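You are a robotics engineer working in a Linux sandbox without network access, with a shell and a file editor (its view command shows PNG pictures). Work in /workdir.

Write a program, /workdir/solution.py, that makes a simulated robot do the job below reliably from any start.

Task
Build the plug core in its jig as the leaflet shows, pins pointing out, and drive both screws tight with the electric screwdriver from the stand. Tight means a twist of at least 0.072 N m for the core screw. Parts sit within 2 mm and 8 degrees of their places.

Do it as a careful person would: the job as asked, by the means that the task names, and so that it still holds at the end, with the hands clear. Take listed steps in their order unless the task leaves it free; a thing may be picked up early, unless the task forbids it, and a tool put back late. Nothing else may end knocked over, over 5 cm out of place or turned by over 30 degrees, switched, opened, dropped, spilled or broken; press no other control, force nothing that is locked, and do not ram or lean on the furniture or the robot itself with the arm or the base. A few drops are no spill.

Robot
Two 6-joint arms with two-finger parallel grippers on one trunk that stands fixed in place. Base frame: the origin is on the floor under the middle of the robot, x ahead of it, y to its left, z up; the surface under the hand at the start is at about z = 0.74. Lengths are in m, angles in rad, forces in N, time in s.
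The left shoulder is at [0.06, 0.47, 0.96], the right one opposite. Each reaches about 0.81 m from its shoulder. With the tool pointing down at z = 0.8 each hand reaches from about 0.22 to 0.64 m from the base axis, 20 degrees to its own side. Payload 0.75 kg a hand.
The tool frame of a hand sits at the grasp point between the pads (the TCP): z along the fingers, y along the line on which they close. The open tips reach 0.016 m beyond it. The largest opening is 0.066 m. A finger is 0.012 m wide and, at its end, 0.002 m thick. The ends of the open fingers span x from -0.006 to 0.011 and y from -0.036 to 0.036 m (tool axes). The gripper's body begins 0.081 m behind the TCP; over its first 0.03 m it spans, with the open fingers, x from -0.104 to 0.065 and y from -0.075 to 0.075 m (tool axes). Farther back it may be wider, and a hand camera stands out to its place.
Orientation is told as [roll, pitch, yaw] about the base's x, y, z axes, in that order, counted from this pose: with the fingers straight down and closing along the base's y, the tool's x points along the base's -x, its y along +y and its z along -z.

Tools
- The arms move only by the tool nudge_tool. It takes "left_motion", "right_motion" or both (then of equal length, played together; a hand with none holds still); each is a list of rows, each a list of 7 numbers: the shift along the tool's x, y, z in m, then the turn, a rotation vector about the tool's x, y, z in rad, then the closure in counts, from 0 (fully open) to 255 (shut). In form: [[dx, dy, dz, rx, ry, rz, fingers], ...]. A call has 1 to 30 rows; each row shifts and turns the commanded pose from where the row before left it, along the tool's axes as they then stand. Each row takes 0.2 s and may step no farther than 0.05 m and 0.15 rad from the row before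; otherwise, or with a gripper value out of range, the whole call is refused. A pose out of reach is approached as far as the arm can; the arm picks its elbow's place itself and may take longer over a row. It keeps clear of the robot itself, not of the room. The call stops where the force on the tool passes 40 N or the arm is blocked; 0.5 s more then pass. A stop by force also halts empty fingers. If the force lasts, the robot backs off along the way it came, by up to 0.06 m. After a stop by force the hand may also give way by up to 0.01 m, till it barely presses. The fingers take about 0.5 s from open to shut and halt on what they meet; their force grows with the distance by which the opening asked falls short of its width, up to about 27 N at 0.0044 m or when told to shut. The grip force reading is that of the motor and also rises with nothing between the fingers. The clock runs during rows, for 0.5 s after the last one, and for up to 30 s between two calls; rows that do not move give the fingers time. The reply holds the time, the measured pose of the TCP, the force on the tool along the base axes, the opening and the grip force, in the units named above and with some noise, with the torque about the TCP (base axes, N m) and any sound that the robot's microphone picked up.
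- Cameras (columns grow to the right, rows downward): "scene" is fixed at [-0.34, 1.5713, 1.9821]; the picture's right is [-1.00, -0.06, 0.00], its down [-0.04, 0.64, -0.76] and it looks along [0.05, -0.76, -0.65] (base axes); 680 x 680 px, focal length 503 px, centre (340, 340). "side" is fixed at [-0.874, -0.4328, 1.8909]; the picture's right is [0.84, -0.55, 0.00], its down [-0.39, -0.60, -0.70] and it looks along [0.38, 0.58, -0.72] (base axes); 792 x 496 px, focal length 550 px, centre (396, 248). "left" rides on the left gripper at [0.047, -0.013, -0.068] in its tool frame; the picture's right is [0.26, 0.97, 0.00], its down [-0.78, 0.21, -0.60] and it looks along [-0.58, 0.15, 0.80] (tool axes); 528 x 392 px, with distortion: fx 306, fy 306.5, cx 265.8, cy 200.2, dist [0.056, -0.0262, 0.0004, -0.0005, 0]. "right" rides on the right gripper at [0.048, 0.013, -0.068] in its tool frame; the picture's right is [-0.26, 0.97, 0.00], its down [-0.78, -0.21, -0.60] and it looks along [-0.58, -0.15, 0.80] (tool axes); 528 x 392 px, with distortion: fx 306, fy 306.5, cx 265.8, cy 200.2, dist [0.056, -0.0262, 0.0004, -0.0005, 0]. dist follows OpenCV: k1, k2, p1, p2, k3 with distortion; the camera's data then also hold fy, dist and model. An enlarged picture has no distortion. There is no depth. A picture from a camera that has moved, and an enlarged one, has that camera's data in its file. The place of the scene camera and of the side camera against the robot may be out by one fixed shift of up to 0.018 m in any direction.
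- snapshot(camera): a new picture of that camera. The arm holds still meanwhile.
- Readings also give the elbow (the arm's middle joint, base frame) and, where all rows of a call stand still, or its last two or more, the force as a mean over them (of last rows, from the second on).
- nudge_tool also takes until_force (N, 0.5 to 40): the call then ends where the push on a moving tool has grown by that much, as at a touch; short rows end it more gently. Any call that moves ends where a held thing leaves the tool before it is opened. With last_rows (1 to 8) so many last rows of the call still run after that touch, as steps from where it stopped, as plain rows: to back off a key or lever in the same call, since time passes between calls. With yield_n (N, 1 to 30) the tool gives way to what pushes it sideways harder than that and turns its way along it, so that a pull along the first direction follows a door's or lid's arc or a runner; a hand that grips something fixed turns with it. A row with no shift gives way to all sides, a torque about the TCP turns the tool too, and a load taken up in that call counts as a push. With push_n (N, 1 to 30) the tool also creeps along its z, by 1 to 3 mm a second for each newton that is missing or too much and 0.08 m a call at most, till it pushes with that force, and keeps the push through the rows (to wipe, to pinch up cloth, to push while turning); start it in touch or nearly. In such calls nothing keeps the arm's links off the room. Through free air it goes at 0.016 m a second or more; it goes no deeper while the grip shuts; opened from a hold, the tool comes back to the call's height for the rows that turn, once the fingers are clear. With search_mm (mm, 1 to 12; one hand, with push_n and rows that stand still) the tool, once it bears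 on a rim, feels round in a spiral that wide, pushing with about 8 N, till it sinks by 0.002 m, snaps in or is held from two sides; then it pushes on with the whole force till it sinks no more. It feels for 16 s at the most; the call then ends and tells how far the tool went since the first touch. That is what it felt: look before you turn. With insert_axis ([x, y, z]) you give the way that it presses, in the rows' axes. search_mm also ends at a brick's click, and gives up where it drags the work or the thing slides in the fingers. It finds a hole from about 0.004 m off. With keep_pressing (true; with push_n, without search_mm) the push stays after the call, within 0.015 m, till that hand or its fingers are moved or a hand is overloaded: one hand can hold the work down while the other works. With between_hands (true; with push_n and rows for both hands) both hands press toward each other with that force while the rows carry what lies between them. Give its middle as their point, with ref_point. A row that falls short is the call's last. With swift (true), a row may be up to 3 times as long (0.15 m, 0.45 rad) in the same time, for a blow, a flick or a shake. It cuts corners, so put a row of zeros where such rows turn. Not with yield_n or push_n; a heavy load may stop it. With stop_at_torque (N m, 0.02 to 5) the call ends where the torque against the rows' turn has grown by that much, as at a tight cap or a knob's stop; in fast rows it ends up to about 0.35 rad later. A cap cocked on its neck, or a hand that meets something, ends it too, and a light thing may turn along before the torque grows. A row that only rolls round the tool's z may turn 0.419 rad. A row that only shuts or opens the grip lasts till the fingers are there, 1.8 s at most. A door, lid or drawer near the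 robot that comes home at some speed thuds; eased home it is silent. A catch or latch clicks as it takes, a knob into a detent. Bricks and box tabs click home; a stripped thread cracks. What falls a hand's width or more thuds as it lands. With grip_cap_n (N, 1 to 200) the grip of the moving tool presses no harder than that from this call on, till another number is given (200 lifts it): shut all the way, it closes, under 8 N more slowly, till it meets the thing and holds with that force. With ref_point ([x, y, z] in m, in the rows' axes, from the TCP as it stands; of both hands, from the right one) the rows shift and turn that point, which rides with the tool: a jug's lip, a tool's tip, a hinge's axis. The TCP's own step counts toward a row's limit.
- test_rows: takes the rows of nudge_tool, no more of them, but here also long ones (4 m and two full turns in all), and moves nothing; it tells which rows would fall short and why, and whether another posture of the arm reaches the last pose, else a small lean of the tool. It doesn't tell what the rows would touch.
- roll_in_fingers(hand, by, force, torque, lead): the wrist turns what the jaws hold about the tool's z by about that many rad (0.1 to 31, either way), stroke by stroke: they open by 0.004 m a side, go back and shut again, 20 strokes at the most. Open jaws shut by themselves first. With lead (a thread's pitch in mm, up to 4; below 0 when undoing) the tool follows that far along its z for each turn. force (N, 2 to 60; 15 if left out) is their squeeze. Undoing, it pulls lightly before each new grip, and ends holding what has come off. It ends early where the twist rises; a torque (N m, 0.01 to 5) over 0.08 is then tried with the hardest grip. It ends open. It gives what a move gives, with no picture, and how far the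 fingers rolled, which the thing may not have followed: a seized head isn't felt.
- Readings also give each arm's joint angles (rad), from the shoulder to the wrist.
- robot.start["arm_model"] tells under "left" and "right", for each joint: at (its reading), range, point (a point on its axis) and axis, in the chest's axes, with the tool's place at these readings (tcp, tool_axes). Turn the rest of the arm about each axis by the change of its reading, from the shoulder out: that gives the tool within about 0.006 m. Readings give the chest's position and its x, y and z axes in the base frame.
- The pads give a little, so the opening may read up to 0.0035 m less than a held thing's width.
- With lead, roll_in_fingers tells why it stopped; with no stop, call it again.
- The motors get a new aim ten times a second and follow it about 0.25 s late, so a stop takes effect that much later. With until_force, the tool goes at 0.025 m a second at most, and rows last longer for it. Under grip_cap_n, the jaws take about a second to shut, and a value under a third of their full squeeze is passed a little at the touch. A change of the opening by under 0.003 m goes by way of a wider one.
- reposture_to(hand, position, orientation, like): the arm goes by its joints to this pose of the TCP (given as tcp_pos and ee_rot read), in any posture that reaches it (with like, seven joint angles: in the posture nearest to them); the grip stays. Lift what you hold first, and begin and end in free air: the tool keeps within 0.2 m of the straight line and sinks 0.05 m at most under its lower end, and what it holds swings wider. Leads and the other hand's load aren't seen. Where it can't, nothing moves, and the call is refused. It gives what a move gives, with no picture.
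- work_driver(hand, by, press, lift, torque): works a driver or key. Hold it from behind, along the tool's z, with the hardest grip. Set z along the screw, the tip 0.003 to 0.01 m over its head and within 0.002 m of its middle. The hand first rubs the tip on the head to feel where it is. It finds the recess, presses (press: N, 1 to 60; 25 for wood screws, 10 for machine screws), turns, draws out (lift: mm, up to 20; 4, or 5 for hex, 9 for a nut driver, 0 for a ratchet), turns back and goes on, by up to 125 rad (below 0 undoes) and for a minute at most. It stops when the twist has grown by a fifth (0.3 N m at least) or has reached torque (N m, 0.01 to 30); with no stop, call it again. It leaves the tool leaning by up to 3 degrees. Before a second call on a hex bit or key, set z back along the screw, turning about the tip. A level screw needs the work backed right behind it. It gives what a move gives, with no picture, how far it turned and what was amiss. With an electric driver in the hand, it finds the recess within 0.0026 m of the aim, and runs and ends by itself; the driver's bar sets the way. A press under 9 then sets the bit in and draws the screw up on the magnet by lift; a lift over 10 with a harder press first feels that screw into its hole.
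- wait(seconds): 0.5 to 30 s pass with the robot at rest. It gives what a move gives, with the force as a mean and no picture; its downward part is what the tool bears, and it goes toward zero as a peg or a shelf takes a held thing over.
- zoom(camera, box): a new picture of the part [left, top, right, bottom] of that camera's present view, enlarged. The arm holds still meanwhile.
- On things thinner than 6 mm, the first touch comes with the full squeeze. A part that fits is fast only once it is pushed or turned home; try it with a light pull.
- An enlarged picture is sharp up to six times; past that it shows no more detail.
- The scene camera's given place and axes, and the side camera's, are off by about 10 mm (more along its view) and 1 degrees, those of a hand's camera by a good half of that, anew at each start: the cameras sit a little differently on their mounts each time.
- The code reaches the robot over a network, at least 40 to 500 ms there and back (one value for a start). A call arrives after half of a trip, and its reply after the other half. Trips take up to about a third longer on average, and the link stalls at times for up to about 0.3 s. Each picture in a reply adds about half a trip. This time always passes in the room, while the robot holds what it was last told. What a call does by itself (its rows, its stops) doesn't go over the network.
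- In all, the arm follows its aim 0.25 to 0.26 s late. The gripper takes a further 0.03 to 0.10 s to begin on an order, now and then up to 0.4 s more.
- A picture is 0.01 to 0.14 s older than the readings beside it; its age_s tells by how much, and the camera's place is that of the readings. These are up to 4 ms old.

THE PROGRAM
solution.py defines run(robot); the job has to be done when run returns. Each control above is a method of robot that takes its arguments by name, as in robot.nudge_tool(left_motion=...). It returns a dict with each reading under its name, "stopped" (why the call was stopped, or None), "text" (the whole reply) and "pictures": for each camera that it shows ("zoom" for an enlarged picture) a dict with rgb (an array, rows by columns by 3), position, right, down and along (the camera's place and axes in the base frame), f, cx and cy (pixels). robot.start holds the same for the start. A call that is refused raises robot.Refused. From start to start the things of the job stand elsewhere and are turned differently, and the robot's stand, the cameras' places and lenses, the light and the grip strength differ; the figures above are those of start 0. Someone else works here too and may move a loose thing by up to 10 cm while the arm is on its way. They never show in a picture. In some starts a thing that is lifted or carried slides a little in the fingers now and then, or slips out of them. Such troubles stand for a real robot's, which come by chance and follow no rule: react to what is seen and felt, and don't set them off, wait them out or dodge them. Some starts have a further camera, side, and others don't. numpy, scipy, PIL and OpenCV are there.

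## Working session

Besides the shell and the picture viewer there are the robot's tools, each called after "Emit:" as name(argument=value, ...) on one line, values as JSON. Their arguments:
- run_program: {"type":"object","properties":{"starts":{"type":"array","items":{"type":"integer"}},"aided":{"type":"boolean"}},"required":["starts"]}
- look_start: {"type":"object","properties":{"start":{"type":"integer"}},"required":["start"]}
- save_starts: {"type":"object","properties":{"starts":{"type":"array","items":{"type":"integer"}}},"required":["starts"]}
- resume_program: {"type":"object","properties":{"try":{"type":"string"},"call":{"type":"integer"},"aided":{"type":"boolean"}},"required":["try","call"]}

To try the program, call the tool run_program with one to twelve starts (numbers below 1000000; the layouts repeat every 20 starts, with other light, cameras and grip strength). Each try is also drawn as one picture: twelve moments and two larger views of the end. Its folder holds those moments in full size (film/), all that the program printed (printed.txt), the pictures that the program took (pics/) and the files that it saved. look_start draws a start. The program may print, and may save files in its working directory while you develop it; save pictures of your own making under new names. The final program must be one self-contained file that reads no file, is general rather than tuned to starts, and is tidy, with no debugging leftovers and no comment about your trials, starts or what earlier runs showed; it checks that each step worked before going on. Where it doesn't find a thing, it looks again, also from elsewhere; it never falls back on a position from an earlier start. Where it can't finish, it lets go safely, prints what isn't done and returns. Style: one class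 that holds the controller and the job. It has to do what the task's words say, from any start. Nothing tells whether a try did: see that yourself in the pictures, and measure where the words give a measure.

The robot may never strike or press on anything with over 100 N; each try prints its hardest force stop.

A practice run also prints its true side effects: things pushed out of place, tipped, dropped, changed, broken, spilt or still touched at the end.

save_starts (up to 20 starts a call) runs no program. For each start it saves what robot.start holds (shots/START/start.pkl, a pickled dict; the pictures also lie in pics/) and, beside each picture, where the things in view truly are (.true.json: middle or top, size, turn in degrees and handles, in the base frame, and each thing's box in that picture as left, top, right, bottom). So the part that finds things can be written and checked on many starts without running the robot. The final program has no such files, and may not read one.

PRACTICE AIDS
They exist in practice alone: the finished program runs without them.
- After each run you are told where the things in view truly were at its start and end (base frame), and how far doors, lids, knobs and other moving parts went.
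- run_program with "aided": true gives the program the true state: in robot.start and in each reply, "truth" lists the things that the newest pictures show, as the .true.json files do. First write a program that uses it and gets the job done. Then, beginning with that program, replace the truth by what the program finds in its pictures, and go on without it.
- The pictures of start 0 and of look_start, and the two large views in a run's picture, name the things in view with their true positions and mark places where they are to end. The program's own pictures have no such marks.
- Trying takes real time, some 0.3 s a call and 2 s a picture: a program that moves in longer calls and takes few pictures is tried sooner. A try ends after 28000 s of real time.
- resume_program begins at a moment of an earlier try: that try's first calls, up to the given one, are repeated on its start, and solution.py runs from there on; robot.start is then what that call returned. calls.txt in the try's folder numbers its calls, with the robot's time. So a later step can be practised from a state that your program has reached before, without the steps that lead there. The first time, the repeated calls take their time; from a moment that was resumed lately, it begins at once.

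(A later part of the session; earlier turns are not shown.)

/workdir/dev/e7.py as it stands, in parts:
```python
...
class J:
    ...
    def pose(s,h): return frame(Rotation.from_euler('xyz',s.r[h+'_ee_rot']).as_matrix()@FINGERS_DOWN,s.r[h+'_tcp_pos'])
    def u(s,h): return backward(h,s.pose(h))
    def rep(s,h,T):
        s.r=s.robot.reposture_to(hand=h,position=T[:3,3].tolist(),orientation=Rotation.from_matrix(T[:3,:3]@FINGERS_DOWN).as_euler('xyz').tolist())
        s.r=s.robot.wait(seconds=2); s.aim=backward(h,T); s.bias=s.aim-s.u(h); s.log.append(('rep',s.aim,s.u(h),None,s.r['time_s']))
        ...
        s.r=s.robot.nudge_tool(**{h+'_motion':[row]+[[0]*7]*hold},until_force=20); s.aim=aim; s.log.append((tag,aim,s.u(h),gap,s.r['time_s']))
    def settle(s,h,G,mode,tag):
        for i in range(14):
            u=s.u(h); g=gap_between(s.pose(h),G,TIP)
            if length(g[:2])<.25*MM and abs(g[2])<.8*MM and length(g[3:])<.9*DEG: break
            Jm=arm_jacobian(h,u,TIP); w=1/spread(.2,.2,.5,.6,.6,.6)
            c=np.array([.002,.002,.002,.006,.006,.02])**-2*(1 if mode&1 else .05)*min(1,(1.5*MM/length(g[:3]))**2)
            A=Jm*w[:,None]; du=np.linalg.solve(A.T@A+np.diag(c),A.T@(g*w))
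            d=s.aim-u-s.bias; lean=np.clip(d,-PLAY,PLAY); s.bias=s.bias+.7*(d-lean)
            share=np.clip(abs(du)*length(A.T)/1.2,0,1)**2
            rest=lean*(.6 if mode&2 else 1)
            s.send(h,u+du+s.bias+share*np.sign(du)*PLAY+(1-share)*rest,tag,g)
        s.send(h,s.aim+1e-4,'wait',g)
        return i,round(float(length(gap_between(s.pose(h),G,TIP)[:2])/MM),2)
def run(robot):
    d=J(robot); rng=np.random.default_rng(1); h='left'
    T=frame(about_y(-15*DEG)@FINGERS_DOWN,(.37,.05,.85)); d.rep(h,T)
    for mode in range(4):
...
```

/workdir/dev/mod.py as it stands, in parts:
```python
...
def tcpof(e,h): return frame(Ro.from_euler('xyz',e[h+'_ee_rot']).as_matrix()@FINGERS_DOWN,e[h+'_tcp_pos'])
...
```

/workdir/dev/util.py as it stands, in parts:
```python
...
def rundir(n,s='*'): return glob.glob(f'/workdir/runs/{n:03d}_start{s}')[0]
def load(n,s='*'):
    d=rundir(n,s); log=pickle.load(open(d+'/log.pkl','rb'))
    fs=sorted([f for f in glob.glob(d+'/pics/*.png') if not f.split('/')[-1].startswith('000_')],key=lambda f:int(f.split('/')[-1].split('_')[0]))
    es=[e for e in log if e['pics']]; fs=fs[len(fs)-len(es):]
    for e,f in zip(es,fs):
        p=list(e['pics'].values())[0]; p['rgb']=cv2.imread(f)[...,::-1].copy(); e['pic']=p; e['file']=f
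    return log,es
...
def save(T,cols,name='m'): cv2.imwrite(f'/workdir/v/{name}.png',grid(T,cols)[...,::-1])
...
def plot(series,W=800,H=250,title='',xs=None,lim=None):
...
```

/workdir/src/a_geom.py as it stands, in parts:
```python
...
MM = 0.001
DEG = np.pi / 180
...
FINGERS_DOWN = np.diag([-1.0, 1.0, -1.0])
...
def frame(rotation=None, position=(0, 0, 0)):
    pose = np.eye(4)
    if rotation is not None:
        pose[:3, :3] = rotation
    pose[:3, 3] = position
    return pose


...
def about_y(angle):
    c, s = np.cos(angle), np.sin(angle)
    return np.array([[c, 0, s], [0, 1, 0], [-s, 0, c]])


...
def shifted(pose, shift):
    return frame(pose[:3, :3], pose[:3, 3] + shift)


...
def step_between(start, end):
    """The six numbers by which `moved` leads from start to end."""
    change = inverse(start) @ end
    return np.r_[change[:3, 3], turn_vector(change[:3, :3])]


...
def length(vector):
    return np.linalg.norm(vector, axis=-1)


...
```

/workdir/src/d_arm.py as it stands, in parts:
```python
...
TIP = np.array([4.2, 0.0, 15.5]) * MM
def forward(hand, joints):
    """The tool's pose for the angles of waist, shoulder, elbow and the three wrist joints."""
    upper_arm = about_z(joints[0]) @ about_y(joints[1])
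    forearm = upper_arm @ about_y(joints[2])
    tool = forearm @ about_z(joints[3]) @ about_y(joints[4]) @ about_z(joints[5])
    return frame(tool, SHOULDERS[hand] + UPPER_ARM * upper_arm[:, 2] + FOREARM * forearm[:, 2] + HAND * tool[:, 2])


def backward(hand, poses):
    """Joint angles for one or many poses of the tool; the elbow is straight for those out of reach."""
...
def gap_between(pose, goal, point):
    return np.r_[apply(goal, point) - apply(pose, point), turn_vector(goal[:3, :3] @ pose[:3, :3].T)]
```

Emit:
run_program(starts=[7], aided=true)

```text
start 7: the program ran to its end; ended at 331 s after 335 calls; force stops 0; side effects: none; picture: runs/009_start7/film.png
truly, at the start (base frame, m): core shell middle [0.373, 0.324, 0.75], turned -95.0 degrees; core cover middle [0.389, 0.23, 0.752], turned 53.0 degrees; prong carrier middle [0.264, -0.168, 0.752], turned -97.0 degrees; electric cross screwdriver middle [0.439, -0.18, 0.899], turned -90.0 degrees; way bar (green end pushed in: it drives in; red: o middle [0.434, -0.18, 0.848], slid to 0.005 (shut -0.005, open 0.005); electric cross screwdriver shaft middle [0.44, -0.18, 0.795], turned to 0.0 degrees (shut 0.0, open 360.0); core parts holder middle [0.284, -0.184, 0.745], turned -97.0 degrees; core leaflet middle [0.615, 0.152, 0.873], turned -77.0 degrees; shell tray middle [0.369, 0.277, 0.747], turned -95.0 degrees
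truly, at the end (base frame, m): core shell middle [0.373, 0.324, 0.75], turned -95.0 degrees; core cover middle [0.389, 0.23, 0.752], turned 53.0 degrees; prong carrier middle [0.264, -0.168, 0.752], turned -97.0 degrees; electric cross screwdriver middle [0.439, -0.18, 0.899], turned -90.0 degrees; way bar (green end pushed in: it drives in; red: o middle [0.434, -0.18, 0.848], slid to 0.005 (shut -0.005, open 0.005); electric cross screwdriver shaft middle [0.44, -0.18, 0.795], turned to 0.0 degrees (shut 0.0, open 360.0); shell tray middle [0.369, 0.277, 0.747], turned -95.0 degrees; core leaflet middle [0.615, 0.152, 0.873], turned -77.0 degrees; core parts holder middle [0.284, -0.184, 0.745], turned -97.0 degrees
truly, parts that move: way bar (green end pushed in: it drives in; red: o slides from -5 (shut) to 5 (open) mm: 5 at the start, 5 to 5 on the way, 5 at the end; electric cross screwdriver shaft turns from 0 (shut) to 360 (open) degrees: 0 at the start, 0 to 0 on the way, 0 at the end
0 [(13, 1.25), (2, 0.66), (11, 0.48), (8, 0.18), (11, 0.19), (13, 1.61), (2, 1.09)]
1 [(13, 0.61), (13, 1.93), (12, 0.33), (13, 0.27), (13, 1.13), (13, 0.93), (13, 0.43)]
2 [(13, 0.76), (8, 0.17), (13, 0.73), (2, 1.48), (13, 0.65), (13, 2.03), (13, 0.32)]
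3 [(4, 0.39), (13, 0.79), (11, 0.07), (9, 0.19), (13, 0.15), (13, 1.54), (3, 0.15)]
```

```bash
cd /workdir/dev && cat > m12.py <<'E'
from mod import *
exec(open('../src/d_arm.py').read())
h='left'
log,_=load(5); E=[e for e in log[2:] if e['tag']!='snap']
U=np.array([backward(h,tcpof(e,h)) for e in E])*1000; A=np.array([backward(h,e['cmd'][h]) for e in E])*1000
print([(i,e['tag']) for i,e in enumerate(E) if i==0 or E[i-1]['tag']!=e['tag']],len(E))
R=np.array([backward('right',tcpof(e,'right')) for e in E])*1000
P=np.array([e['left_tcp_pos'] for e in E])*1000
T=[plot([(A-A[0])[:,j],(U-U[0])[:,j]],900,200,f'j{j}') for j in range(6)]+[plot(list((R-R[0]).T),900,200,'right'),plot(list((P-P[0]).T),900,200,'xyz')]
L=pickle.load(open(rundir(9)+'/log.pkl','rb'))
A=np.array([l[1] for l in L])*1000;U=np.array([l[2] for l in L])*1000; D=A-U; D-=D.mean(0)
dU=np.diff(U,axis=0);dA=np.diff(A,axis=0)
X=np.c_[dA[1:],D[1:-1],dA[:-1]];Y=dU[1:]; B=np.linalg.lstsq(X,Y,rcond=None)[0]; print(B.T.round(2)); r=Y-X@B; print(Y.std(0),r.std(0)); print(np.corrcoef(r.T).round(2))
save(T,2)
E
python m12.py
```

```text
[(0, 'zero'), (12, 'tiny'), (27, 'small'), (42, 'smallhold'), (57, 'one'), (87, 'uf'), (102, 'grip'), (112, 'rep')] 127
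[[ 0.23 -0.02  0.06  0.03 -0.04  0.26  0.17 -0.   -0.01 -0.02 -0.01 -0.04  0.03 -0.01  0.02  0.02 -0.01 -0.02]
 [-0.    0.11 -0.08  0.01 -0.05 -0.01 -0.    0.1   0.01 -0.03  0.03 -0.01 -0.02 -0.   -0.04  0.05 -0.01 -0.03]
 [-0.02  0.03  0.49  0.07  0.    0.07  0.01  0.02  0.31 -0.05  0.02 -0.01 -0.02 -0.    0.03  0.12  0.    0.07]
 [ 0.07  0.02 -0.02  0.44 -0.02 -0.15  0.    0.03 -0.01  0.43 -0.   -0.07 -0.07  0.02 -0.02  0.01  0.05  0.06]
 [ 0.03 -0.09 -0.09 -0.13  0.76 -0.01  0.02 -0.01  0.05  0.13  0.64  0.07  0.09 -0.04 -0.05 -0.06  0.04 -0.16]
 [ 0.14 -0.07  0.01  0.03 -0.05  0.58  0.03  0.01  0.02  0.09  0.01  0.39  0.02 -0.02 -0.01 -0.01 -0.02 -0.02]]
[1.91  1.882 3.042 3.07  6.82  3.687] [1.093 1.374 2.044 2.053 3.932 2.33 ]
[[ 1.   -0.05  0.03 -0.18  0.03  0.41]
 [-0.05  1.   -0.49  0.01  0.27 -0.02]
 [ 0.03 -0.49  1.    0.1  -0.52 -0.03]
 [-0.18  0.01  0.1   1.   -0.15 -0.45]
 [ 0.03  0.27 -0.52 -0.15  1.    0.07]
 [ 0.41 -0.02 -0.03 -0.45  0.07  1.  ]]
```

View /workdir/v/m.png

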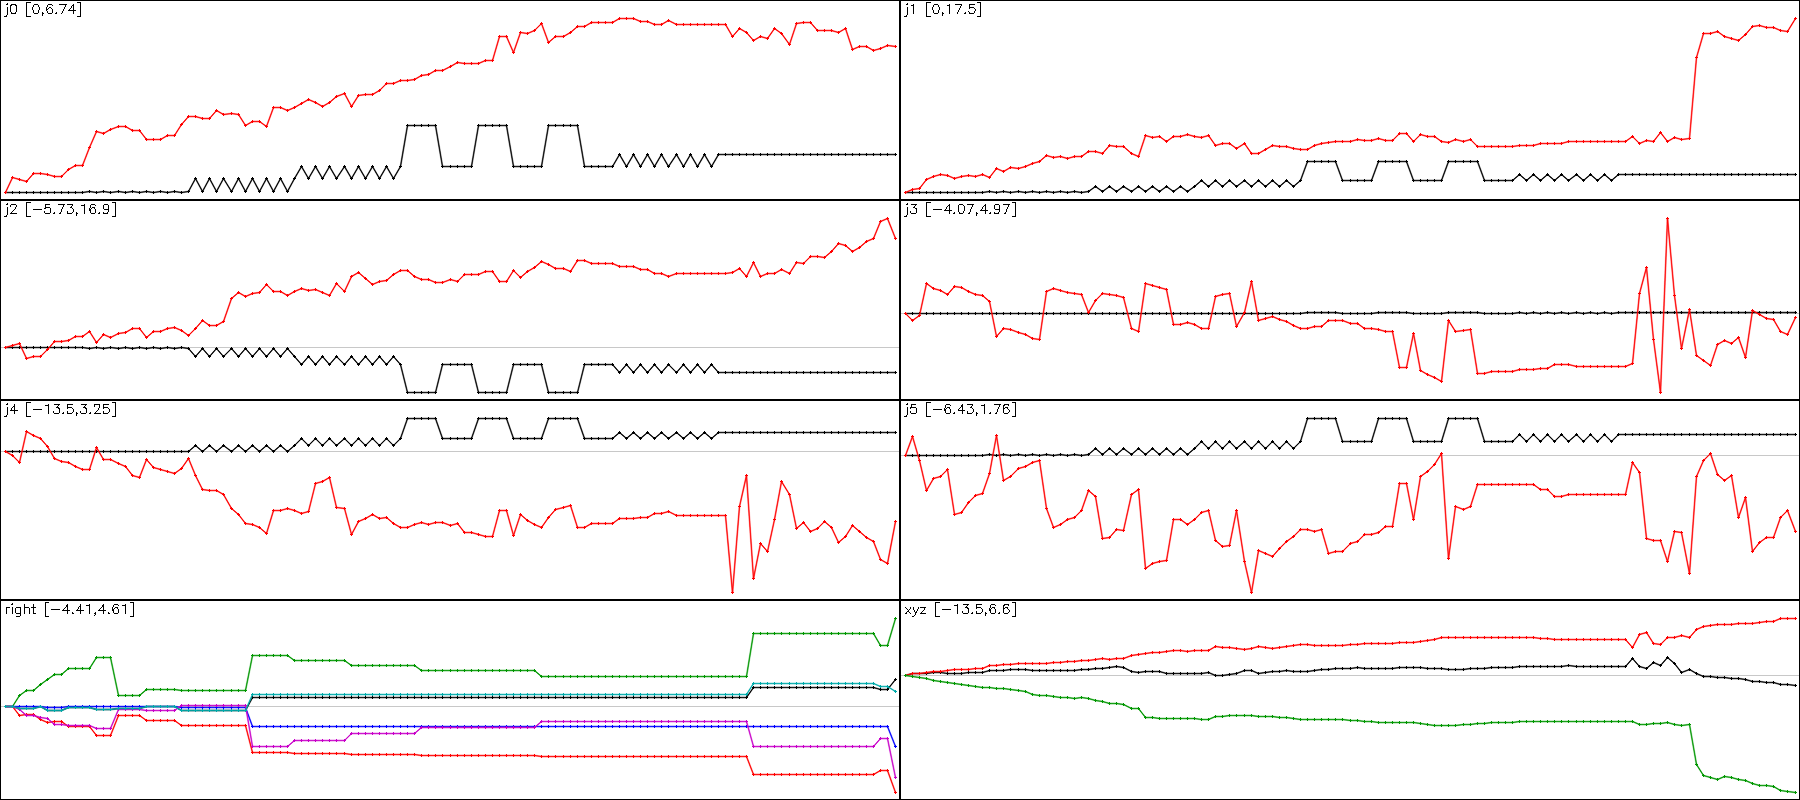

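```bash
cd /workdir/dev && cat > m13.py <<'E'
from mod import *
exec(open('../src/d_arm.py').read())
h='left'; R=[]
for n in (8,9):
    L=pickle.load(open(rundir(n)+'/log.pkl','rb'))
    A=np.array([l[1] for l in L]);U=np.array([l[2] for l in L]); b=(A-U).mean(0)
    for i in range(1,len(L)):
        st=step_between(forward(h,A[i-1]),forward(h,A[i])); R.append(np.r_[length(st[:3]),length(st[3:]),abs(A[i]-A[i-1]).max(),A[i]-b-U[i-1],U[i]-U[i-1],A[i]-A[i-1]]*1000)
R=np.array(R); T=[]
for c,nm in enumerate(('shift','turn','maxjoint')):
    for lo,hi in ((0,.5),(.5,1),(1,2),(2,3),(3,4),(4,6),(6,9),(9,14),(14,99)):
        k=(R[:,c]>=lo)&(R[:,c]<hi); o=[]
        if k.sum()<8: continue
        for j in range(6):
            m=k&(abs(R[:,3+j])<(6 if j==1 else 3)); o.append(R[m,9+j].std() if m.sum()>4 else np.nan)
        print(nm,lo,hi,k.sum(),np.round(o,1))
for lo,hi in ((0,3),(3,6),(6,99)):
    k=(R[:,1]>=lo)&(R[:,1]<hi)&(abs(R[:,7])<15); T.append(plot([R[k,13]],500,300,f'j4 turn {lo} x {R[k,7].min():.0f} {R[k,7].max():.0f}',xs=R[k,7]))
save(T,3)
print(R[600:640][:,[0,1,16,17,19,7,13]].round(1))
E
python m13.py
```

```text
shift 0 0.5 88 [0.3 0.6 1.1 1.1 2.1 1.2]
shift 0.5 1 95 [0.4 0.7 1.6 1.5 2.3 0.7]
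shift 1 2 203 [0.4 0.6 1.7 1.5 3.2 1.8]
shift 2 3 139 [0.4 0.7 1.8 2.1 4.7 1.8]
shift 3 4 81 [0.4 0.8 1.4 1.7 3.4 1.9]
shift 4 6 77 [0.4 0.9 1.7 1.9 4.4 2.3]
shift 6 9 46 [0.5 0.8 1.4 1.8 4.4 1.8]
shift 9 14 82 [0.4 nan 2.8 2.1 4.6 2.1]
shift 14 99 20 [nan nan nan nan nan  3.]
turn 0 0.5 69 [0.3 0.6 1.1 1.1 1.3 1.3]
turn 1 2 50 [0.3 0.6 1.4 1.2 3.  1.2]
turn 2 3 77 [0.5 0.6 1.3 1.5 3.  1.2]
turn 3 4 65 [0.3 0.8 1.3 1.1 3.6 1.2]
turn 4 6 141 [0.4 0.6 1.6 1.6 3.  2.2]
turn 6 9 171 [0.4 0.7 1.7 1.9 4.8 2. ]
turn 9 14 146 [0.4 0.8 1.8 2.  4.1 1.5]
turn 14 99 106 [0.4 0.9 2.8 2.2 4.2 2.4]
maxjoint 0 0.5 68 [0.3 0.7 1.1 1.1 1.3 1.3]
maxjoint 0.5 1 9 [nan 0.3 0.7 0.9 1.3 nan]
maxjoint 1 2 54 [0.4 0.7 1.5 1.2 2.9 0.8]
maxjoint 2 3 82 [0.5 0.4 1.5 1.4 3.5 1.7]
maxjoint 3 4 90 [0.4 0.7 2.  1.7 3.3 1.7]
maxjoint 4 6 192 [0.4 0.7 1.8 1.8 4.1 1.7]
maxjoint 6 9 159 [0.4 0.8 1.4 1.8 3.9 2. ]
maxjoint 9 14 66 [0.6 1.1 2.  2.1 4.1 1.8]
maxjoint 14 99 111 [0.4 nan 2.5 1.9 4.4 2.5]
[[  7.3  18.7   9.7   1.2   6.3   8.1   6.9]
 [  2.    4.4   3.6   0.3  -0.1   1.1   6.8]
 [  1.1   5.    1.   -0.5  -4.8 -10.4 -13.5]
 [  1.5   6.1  -0.6   2.4   3.4   6.4   2.3]
 [  0.7   3.1  -1.2   0.2   1.5   5.6   0.7]
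 [  2.6   6.   -4.5  -0.3  -0.2   4.7   3.7]
 [ 11.   28.1 -16.7  -4.1  -6.8  -5.8  -3.3]
 [  1.    3.1  -0.8  -0.3  -1.5  -4.1   3.5]
 [  0.1   0.3   0.1   0.1   0.1  -7.4  -1.7]
 [ 13.9   8.2  31.9 -11.7 -20.3 -26.  -21.4]
 [  1.    4.5   0.2   0.6  -4.   -8.6  -7. ]
 [  1.2   5.3   0.1   0.1   4.7   3.1   3.5]
 [  0.7   3.1   0.   -0.9  -1.2  -1.6  -0.1]
 [  0.6   2.5  -0.6  -0.5  -0.1  -1.5   0.3]
 [  0.7   1.2  -1.   -0.6   1.   -0.9   4.4]
 [  2.4   5.7  -0.3  -2.   -1.3  -6.6  -1.5]
 [  2.6  10.8   1.9   0.7   8.2   3.1   2.1]
 [  0.6   1.2   1.2  -0.3  -1.5  -0.5   4.8]
 [  1.4   5.1   1.1  -2.2  -3.8  -9.1  -5.4]
 [  2.8   9.9  -0.3  -0.3   5.8   2.1  -3.3]
 [  0.8   2.8  -1.7   0.2   1.4   6.8   0.1]
 [  1.    2.7  -2.   -0.1   2.2   8.9   2.2]
 [  0.1   0.3   0.1   0.1   0.1   6.8   0.3]
 [ 12.4   7.  -23.9   0.5  21.2  27.6  32.1]
 [  3.6   8.6  -0.7  -7.6   0.3  -4.1   1.6]
 [  3.1  12.6   0.5   1.1  10.    4.2   7.2]
 [  1.7   5.4   3.   -0.4  -6.5  -9.4 -12.5]
 [ 11.4  26.9  17.7   2.9   5.7   8.8  13.5]
 [  3.8   7.6   1.7   0.5  -6.7 -11.4  -4.1]
 [  1.8   5.    1.4   0.9  -3.  -10.4  -0.5]
 [  1.1   2.6   1.7   0.3   0.   -9.8  -6.2]
 [  1.9   7.    0.8   2.3   3.   -0.6  -2.3]
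 [  0.9   4.2   0.3   1.1   1.8   3.5  -5.7]
 [ 14.6  36.7 -25.1  -0.4 -10.9  -1.7  -1.6]
 [  0.6   5.7  -0.2  -0.1  -0.4  -0.5  -1.2]
 [  0.4   3.6   0.    0.2  -0.2   0.5  -8.5]
 [  7.2  18.8   7.1   7.4   4.7  13.7  12.9]
 [  0.1   0.3   0.1   0.1   0.1   1.    0. ]
 [ 10.8   4.3  17.6  -8.6  -7.3  -6.3  -3.7]
 [  4.3  10.9  -7.1  -0.8  -2.7  -5.3  -1.2]]
```

View /workdir/v/m.png

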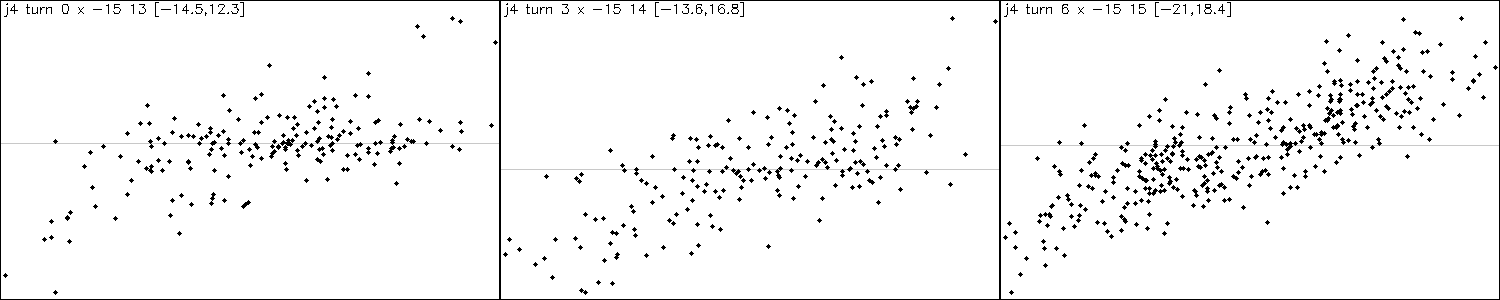

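```bash
cd /workdir && python - <<'E'
s=open('dev/e7.py').read()
s=s[:s.index("    def settle")]+'''    def settle(s,h,G,mode,tag):
        gain,cap,rows=((1,1,1),(1.6,2.5,1),(1.6,4,4),(1,4,1))[mode]
        for i in range(20):
            g=gap_between(s.pose(h),G,TIP)
            if length(g[:2])<.25*MM and abs(g[2])<.8*MM: break
            d=g[:3]*gain; d*=min(1,cap*MM/length(d)); C=forward(h,s.aim)
            s.r=s.robot.nudge_tool(**{h+'_motion':[(C[:3,:3].T@d/rows).tolist()+[0]*4]*rows}); s.aim=backward(h,shifted(C,d)); s.log.append((tag,s.aim,s.u(h),g,s.r['time_s']))
        return i,round(float(length(gap_between(s.pose(h),G,TIP)[:2])/MM),2)
def run(robot):
    d=J(robot); h='left'
    T=frame(about_y(-15*DEG)@FINGERS_DOWN,(.37,.05,.85)); d.rep(h,T); T=d.pose(h)
    for mode in range(4):
        rng=np.random.default_rng(1)
        print(mode,[d.settle(h,shifted(T,rng.normal(size=3)*2.5*MM),mode,f'{mode} {k}') for k in range(8)])
    pickle.dump(d.log,open('log.pkl','wb'))
'''
open('dev/e8.py','w').write(s)
E
cat src/a_geom.py src/b_shapes.py src/d_arm.py dev/e8.py > solution.py && python -c "import solution"
```

```text
(no output)
```

Emit:
run_program(starts=[7], aided=true)

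```text
start 7: the program ran to its end; ended at 697 s after 641 calls; force stops 0; side effects: none; picture: runs/010_start7/film.png
truly, at the start (base frame, m): core shell middle [0.373, 0.324, 0.75], turned -95.0 degrees; core cover middle [0.389, 0.23, 0.752], turned 53.0 degrees; prong carrier middle [0.264, -0.168, 0.752], turned -97.0 degrees; electric cross screwdriver middle [0.439, -0.18, 0.899], turned -90.0 degrees; way bar (green end pushed in: it drives in; red: o middle [0.434, -0.18, 0.848], slid to 0.005 (shut -0.005, open 0.005); electric cross screwdriver shaft middle [0.44, -0.18, 0.795], turned to 0.0 degrees (shut 0.0, open 360.0); core parts holder middle [0.284, -0.184, 0.745], turned -97.0 degrees; core leaflet middle [0.615, 0.152, 0.873], turned -77.0 degrees; shell tray middle [0.369, 0.277, 0.747], turned -95.0 degrees
truly, at the end (base frame, m): core shell middle [0.373, 0.324, 0.75], turned -95.0 degrees; core cover middle [0.389, 0.23, 0.752], turned 53.0 degrees; prong carrier middle [0.264, -0.168, 0.752], turned -97.0 degrees; electric cross screwdriver middle [0.439, -0.18, 0.899], turned -90.0 degrees; way bar (green end pushed in: it drives in; red: o middle [0.434, -0.18, 0.848], slid to 0.005 (shut -0.005, open 0.005); electric cross screwdriver shaft middle [0.44, -0.18, 0.795], turned to 0.0 degrees (shut 0.0, open 360.0); shell tray middle [0.369, 0.277, 0.747], turned -95.0 degrees; core leaflet middle [0.615, 0.152, 0.873], turned -77.0 degrees; core parts holder middle [0.284, -0.184, 0.745], turned -97.0 degrees
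truly, parts that move: way bar (green end pushed in: it drives in; red: o slides from -5 (shut) to 5 (open) mm: 5 at the start, 5 to 5 on the way, 5 at the end; electric cross screwdriver shaft turns from 0 (shut) to 360 (open) degrees: 0 at the start, 0 to 0 on the way, 0 at the end
0 [(19, 0.92), (19, 1.4), (19, 2.38), (19, 0.61), (19, 2.08), (19, 0.72), (19, 1.71), (19, 0.1)]
1 [(19, 2.59), (19, 2.27), (19, 0.74), (19, 0.59), (19, 0.38), (19, 1.54), (19, 2.74), (19, 3.21)]
2 [(19, 3.36), (19, 1.98), (19, 4.06), (19, 3.93), (19, 1.89), (19, 3.23), (19, 4.22), (19, 3.8)]
3 [(19, 2.45), (19, 1.2), (19, 1.09), (19, 1.77), (19, 0.69), (19, 2.6), (19, 2.42), (19, 1.87)]
```

```bash
cd /workdir/dev && cat > m10.py <<'E'
from mod import *
L=pickle.load(open(rundir(10)+'/log.pkl','rb'))
A=np.array([l[1] for l in L])*1000;U=np.array([l[2] for l in L])*1000; b=(A-U).mean(0); print(b,(A-U).std(0))
save([plot([(A-b-U[0])[s,j],(U-U[0])[s,j]],1000,250,f'j{j}') for j in (0,1,2,4,5) for s in (slice(0,150),slice(330,430))],2)
E
python m10.py
```

```text
[  0.233 -17.799  -7.495   1.683  -3.838   0.287] [4.498 6.614 7.657 1.737 4.036 3.834]
```

View /workdir/v/m.png

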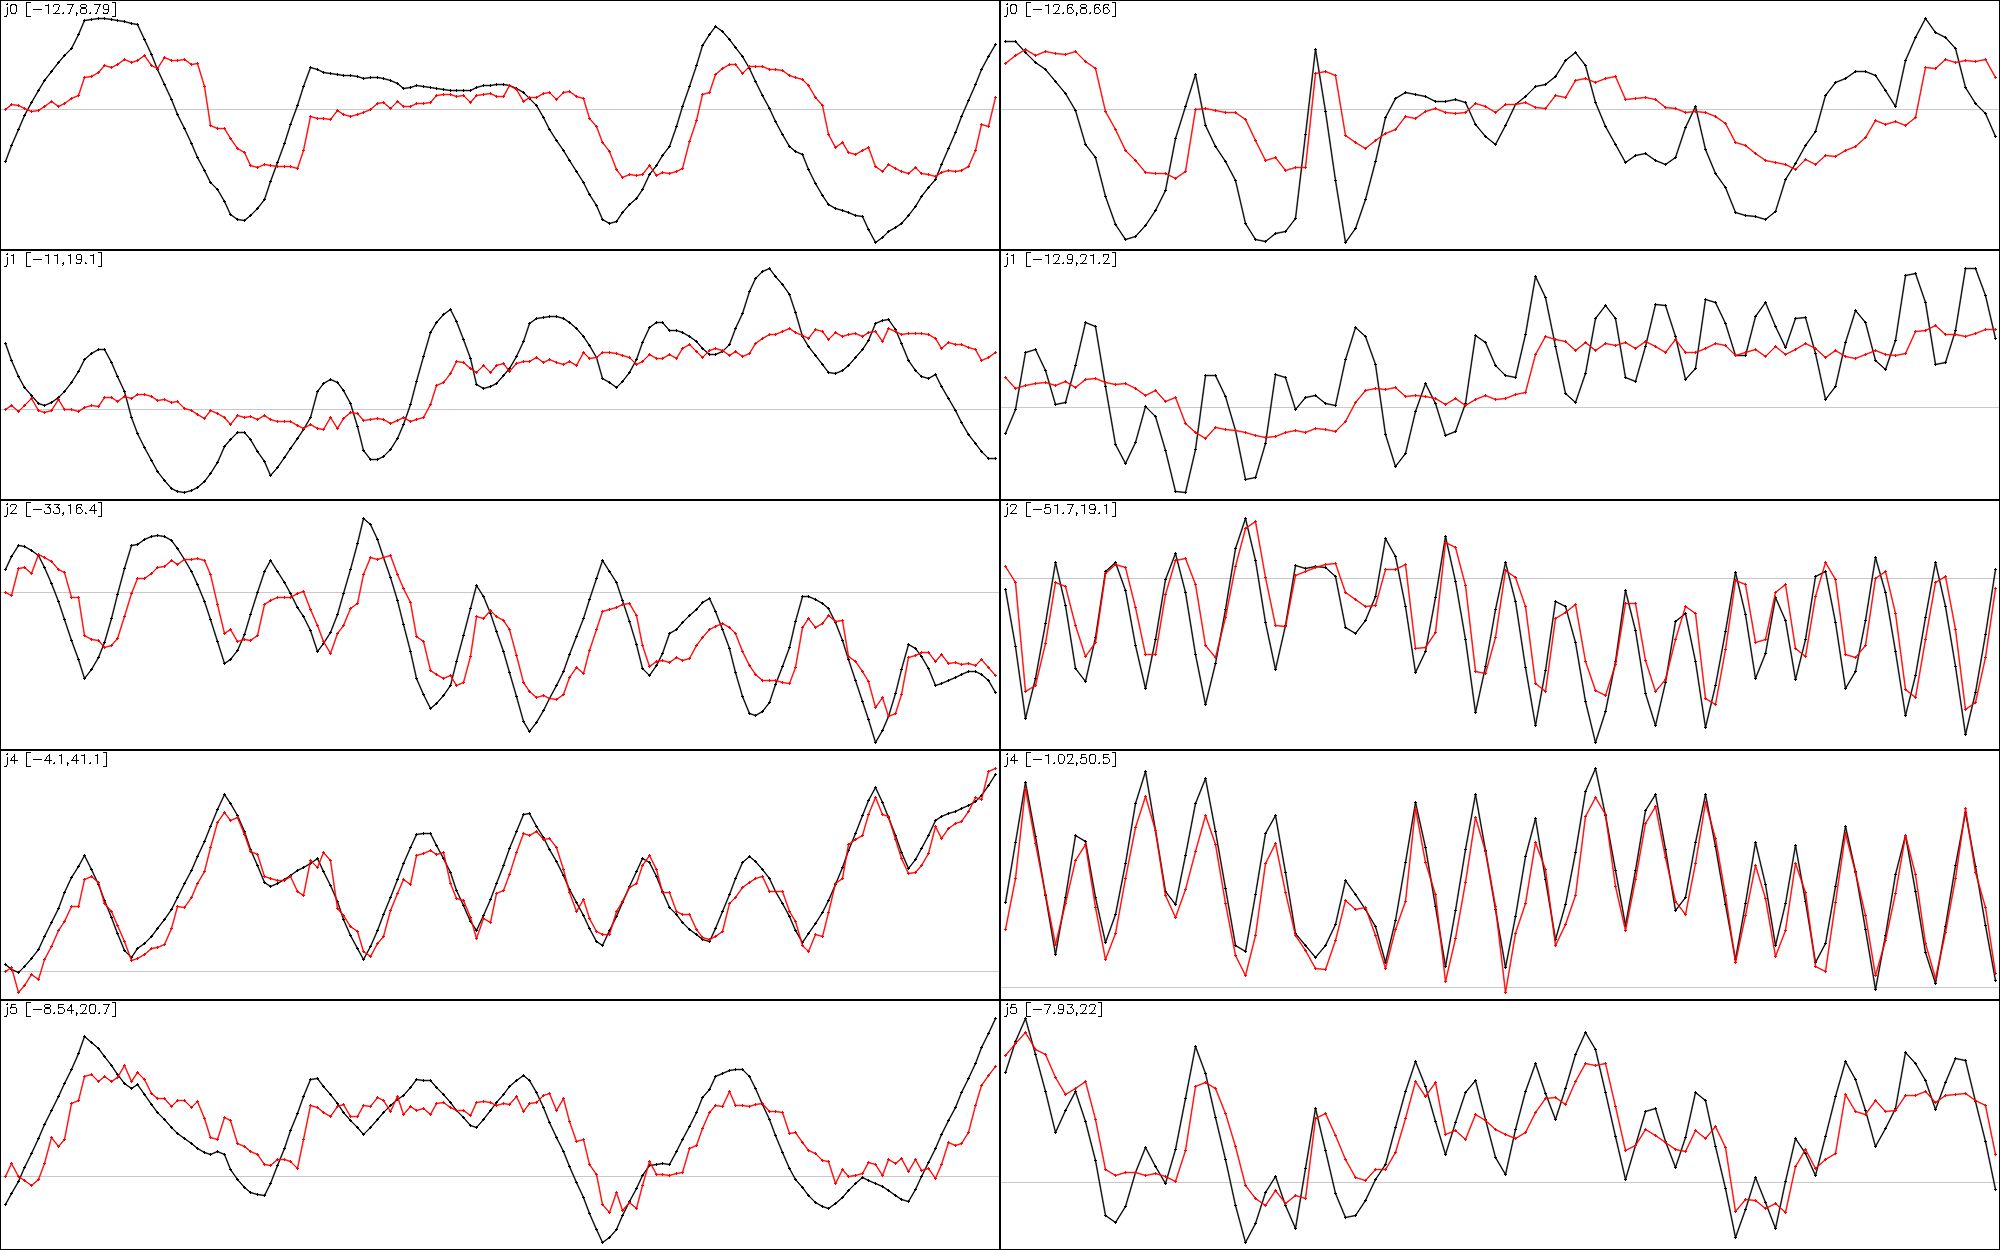

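```bash
cd /workdir/dev && cat > m14.py <<'E'
from mod import *
exec(open('../src/d_arm.py').read())
h='left';T=[]
for n in (8,9,10):
    L=pickle.load(open(rundir(n)+'/log.pkl','rb'))
    A=np.array([l[1] for l in L]);U=np.array([l[2] for l in L]); C=np.array([forward(h,a) for a in A])
    D=(U-A)*1000; D-=D.mean(0); dA=np.diff(A,axis=0)*1000
    F={'q%d'%j:A[:,j] for j in range(6)}; F.update({'p%d'%j:C[:,j,3] for j in range(3)}); e=Ro.from_matrix(C[:,:3,:3]@FINGERS_DOWN).as_euler('xyz'); F.update({'e%d'%j:e[:,j] for j in range(3)})
    for j in (0,2,3,4):
        X=np.c_[dA[:,j],D[:-1,j],np.sign(dA[:,j])]; r=D[1:,j]-X@np.linalg.lstsq(X,D[1:,j],rcond=None)[0]; best=[]
        for k,x in F.items():
            f=np.arange(40,2200,2.); p=abs(np.exp(2j*np.pi*f[:,None]*x[1:])@r)**2/(r@r); best.append((round(p.max(),1),k,round(1000/f[p.argmax()],2)))
        print(n,j,r.std().round(1),[(float(a),b,float(c)) for a,b,c in sorted(best)[::-1][:3]],'acf',[round(float(np.corrcoef(D[k:,j],D[:-k,j])[0,1]),2) for k in (1,2,3,5,10,20)])
    T.append(plot([D[:300,4]],1500,220,f'run {n} D4'))
    if n==9: T.append(plot([D[:300,1],D[:300,2]],1500,220,f'run {n} D1 D2'))
save(T,1)
E
python m14.py; sed -n 5,9p ../runs/009_start7/calls.txt | cut -c1-400
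```

```text
8 0 1.2 [(10.5, 'e2', 0.56), (10.2, 'q3', 20.0), (8.7, 'e0', 2.02)] acf [0.75, 0.46, 0.25, 0.02, -0.13, -0.02]
8 2 2.2 [(6.9, 'e1', 1.13), (6.6, 'e0', 0.98), (5.8, 'q0', 0.72)] acf [0.77, 0.63, 0.49, 0.27, -0.05, -0.12]
8 3 2.3 [(8.5, 'q1', 0.96), (8.2, 'p0', 1.12), (7.8, 'p2', 23.81)] acf [0.47, 0.06, -0.05, 0.04, -0.13, -0.06]
8 4 4.0 [(7.8, 'q0', 1.72), (6.2, 'p2', 0.93), (5.4, 'q2', 1.16)] acf [0.38, 0.05, 0.03, 0.04, -0.03, -0.03]
9 0 1.2 [(10.0, 'p1', 1.88), (9.5, 'q1', 0.93), (7.9, 'p2', 0.46)] acf [0.75, 0.45, 0.26, 0.06, 0.06, -0.07]
9 2 2.1 [(8.0, 'q2', 2.28), (7.0, 'q0', 1.47), (5.9, 'e1', 0.87)] acf [0.68, 0.43, 0.26, 0.13, -0.11, 0.02]
9 3 2.1 [(6.9, 'q4', 0.46), (6.8, 'p0', 1.26), (6.3, 'p1', 1.89)] acf [0.57, 0.15, -0.09, -0.05, -0.08, -0.05]
9 4 4.0 [(10.0, 'q2', 0.59), (7.2, 'p1', 2.08), (6.4, 'e1', 2.16)] acf [0.38, 0.01, 0.05, 0.06, 0.07, 0.03]
10 0 0.9 [(8.2, 'p2', 0.53), (6.0, 'q0', 1.83), (5.9, 'q2', 1.15)] acf [0.94, 0.82, 0.68, 0.37, -0.06, -0.11]
10 2 3.5 [(7.6, 'q4', 0.65), (7.1, 'q3', 6.85), (5.6, 'p2', 16.67)] acf [0.67, 0.11, -0.25, 0.09, -0.16, 0.16]
10 3 1.0 [(11.3, 'q3', 8.06), (6.8, 'q4', 1.25), (6.8, 'q2', 1.3)] acf [0.59, 0.13, -0.13, 0.08, -0.11, 0.04]
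10 4 2.4 [(12.2, 'q3', 11.63), (9.1, 'p0', 16.67), (8.5, 'q1', 17.86)] acf [0.78, 0.6, 0.5, 0.55, 0.48, 0.52]
5 7.4 s nudge_tool
6 8.3 s nudge_tool
7 9.5 s nudge_tool
8 10.5 s nudge_tool
9 11.4 s nudge_tool
```

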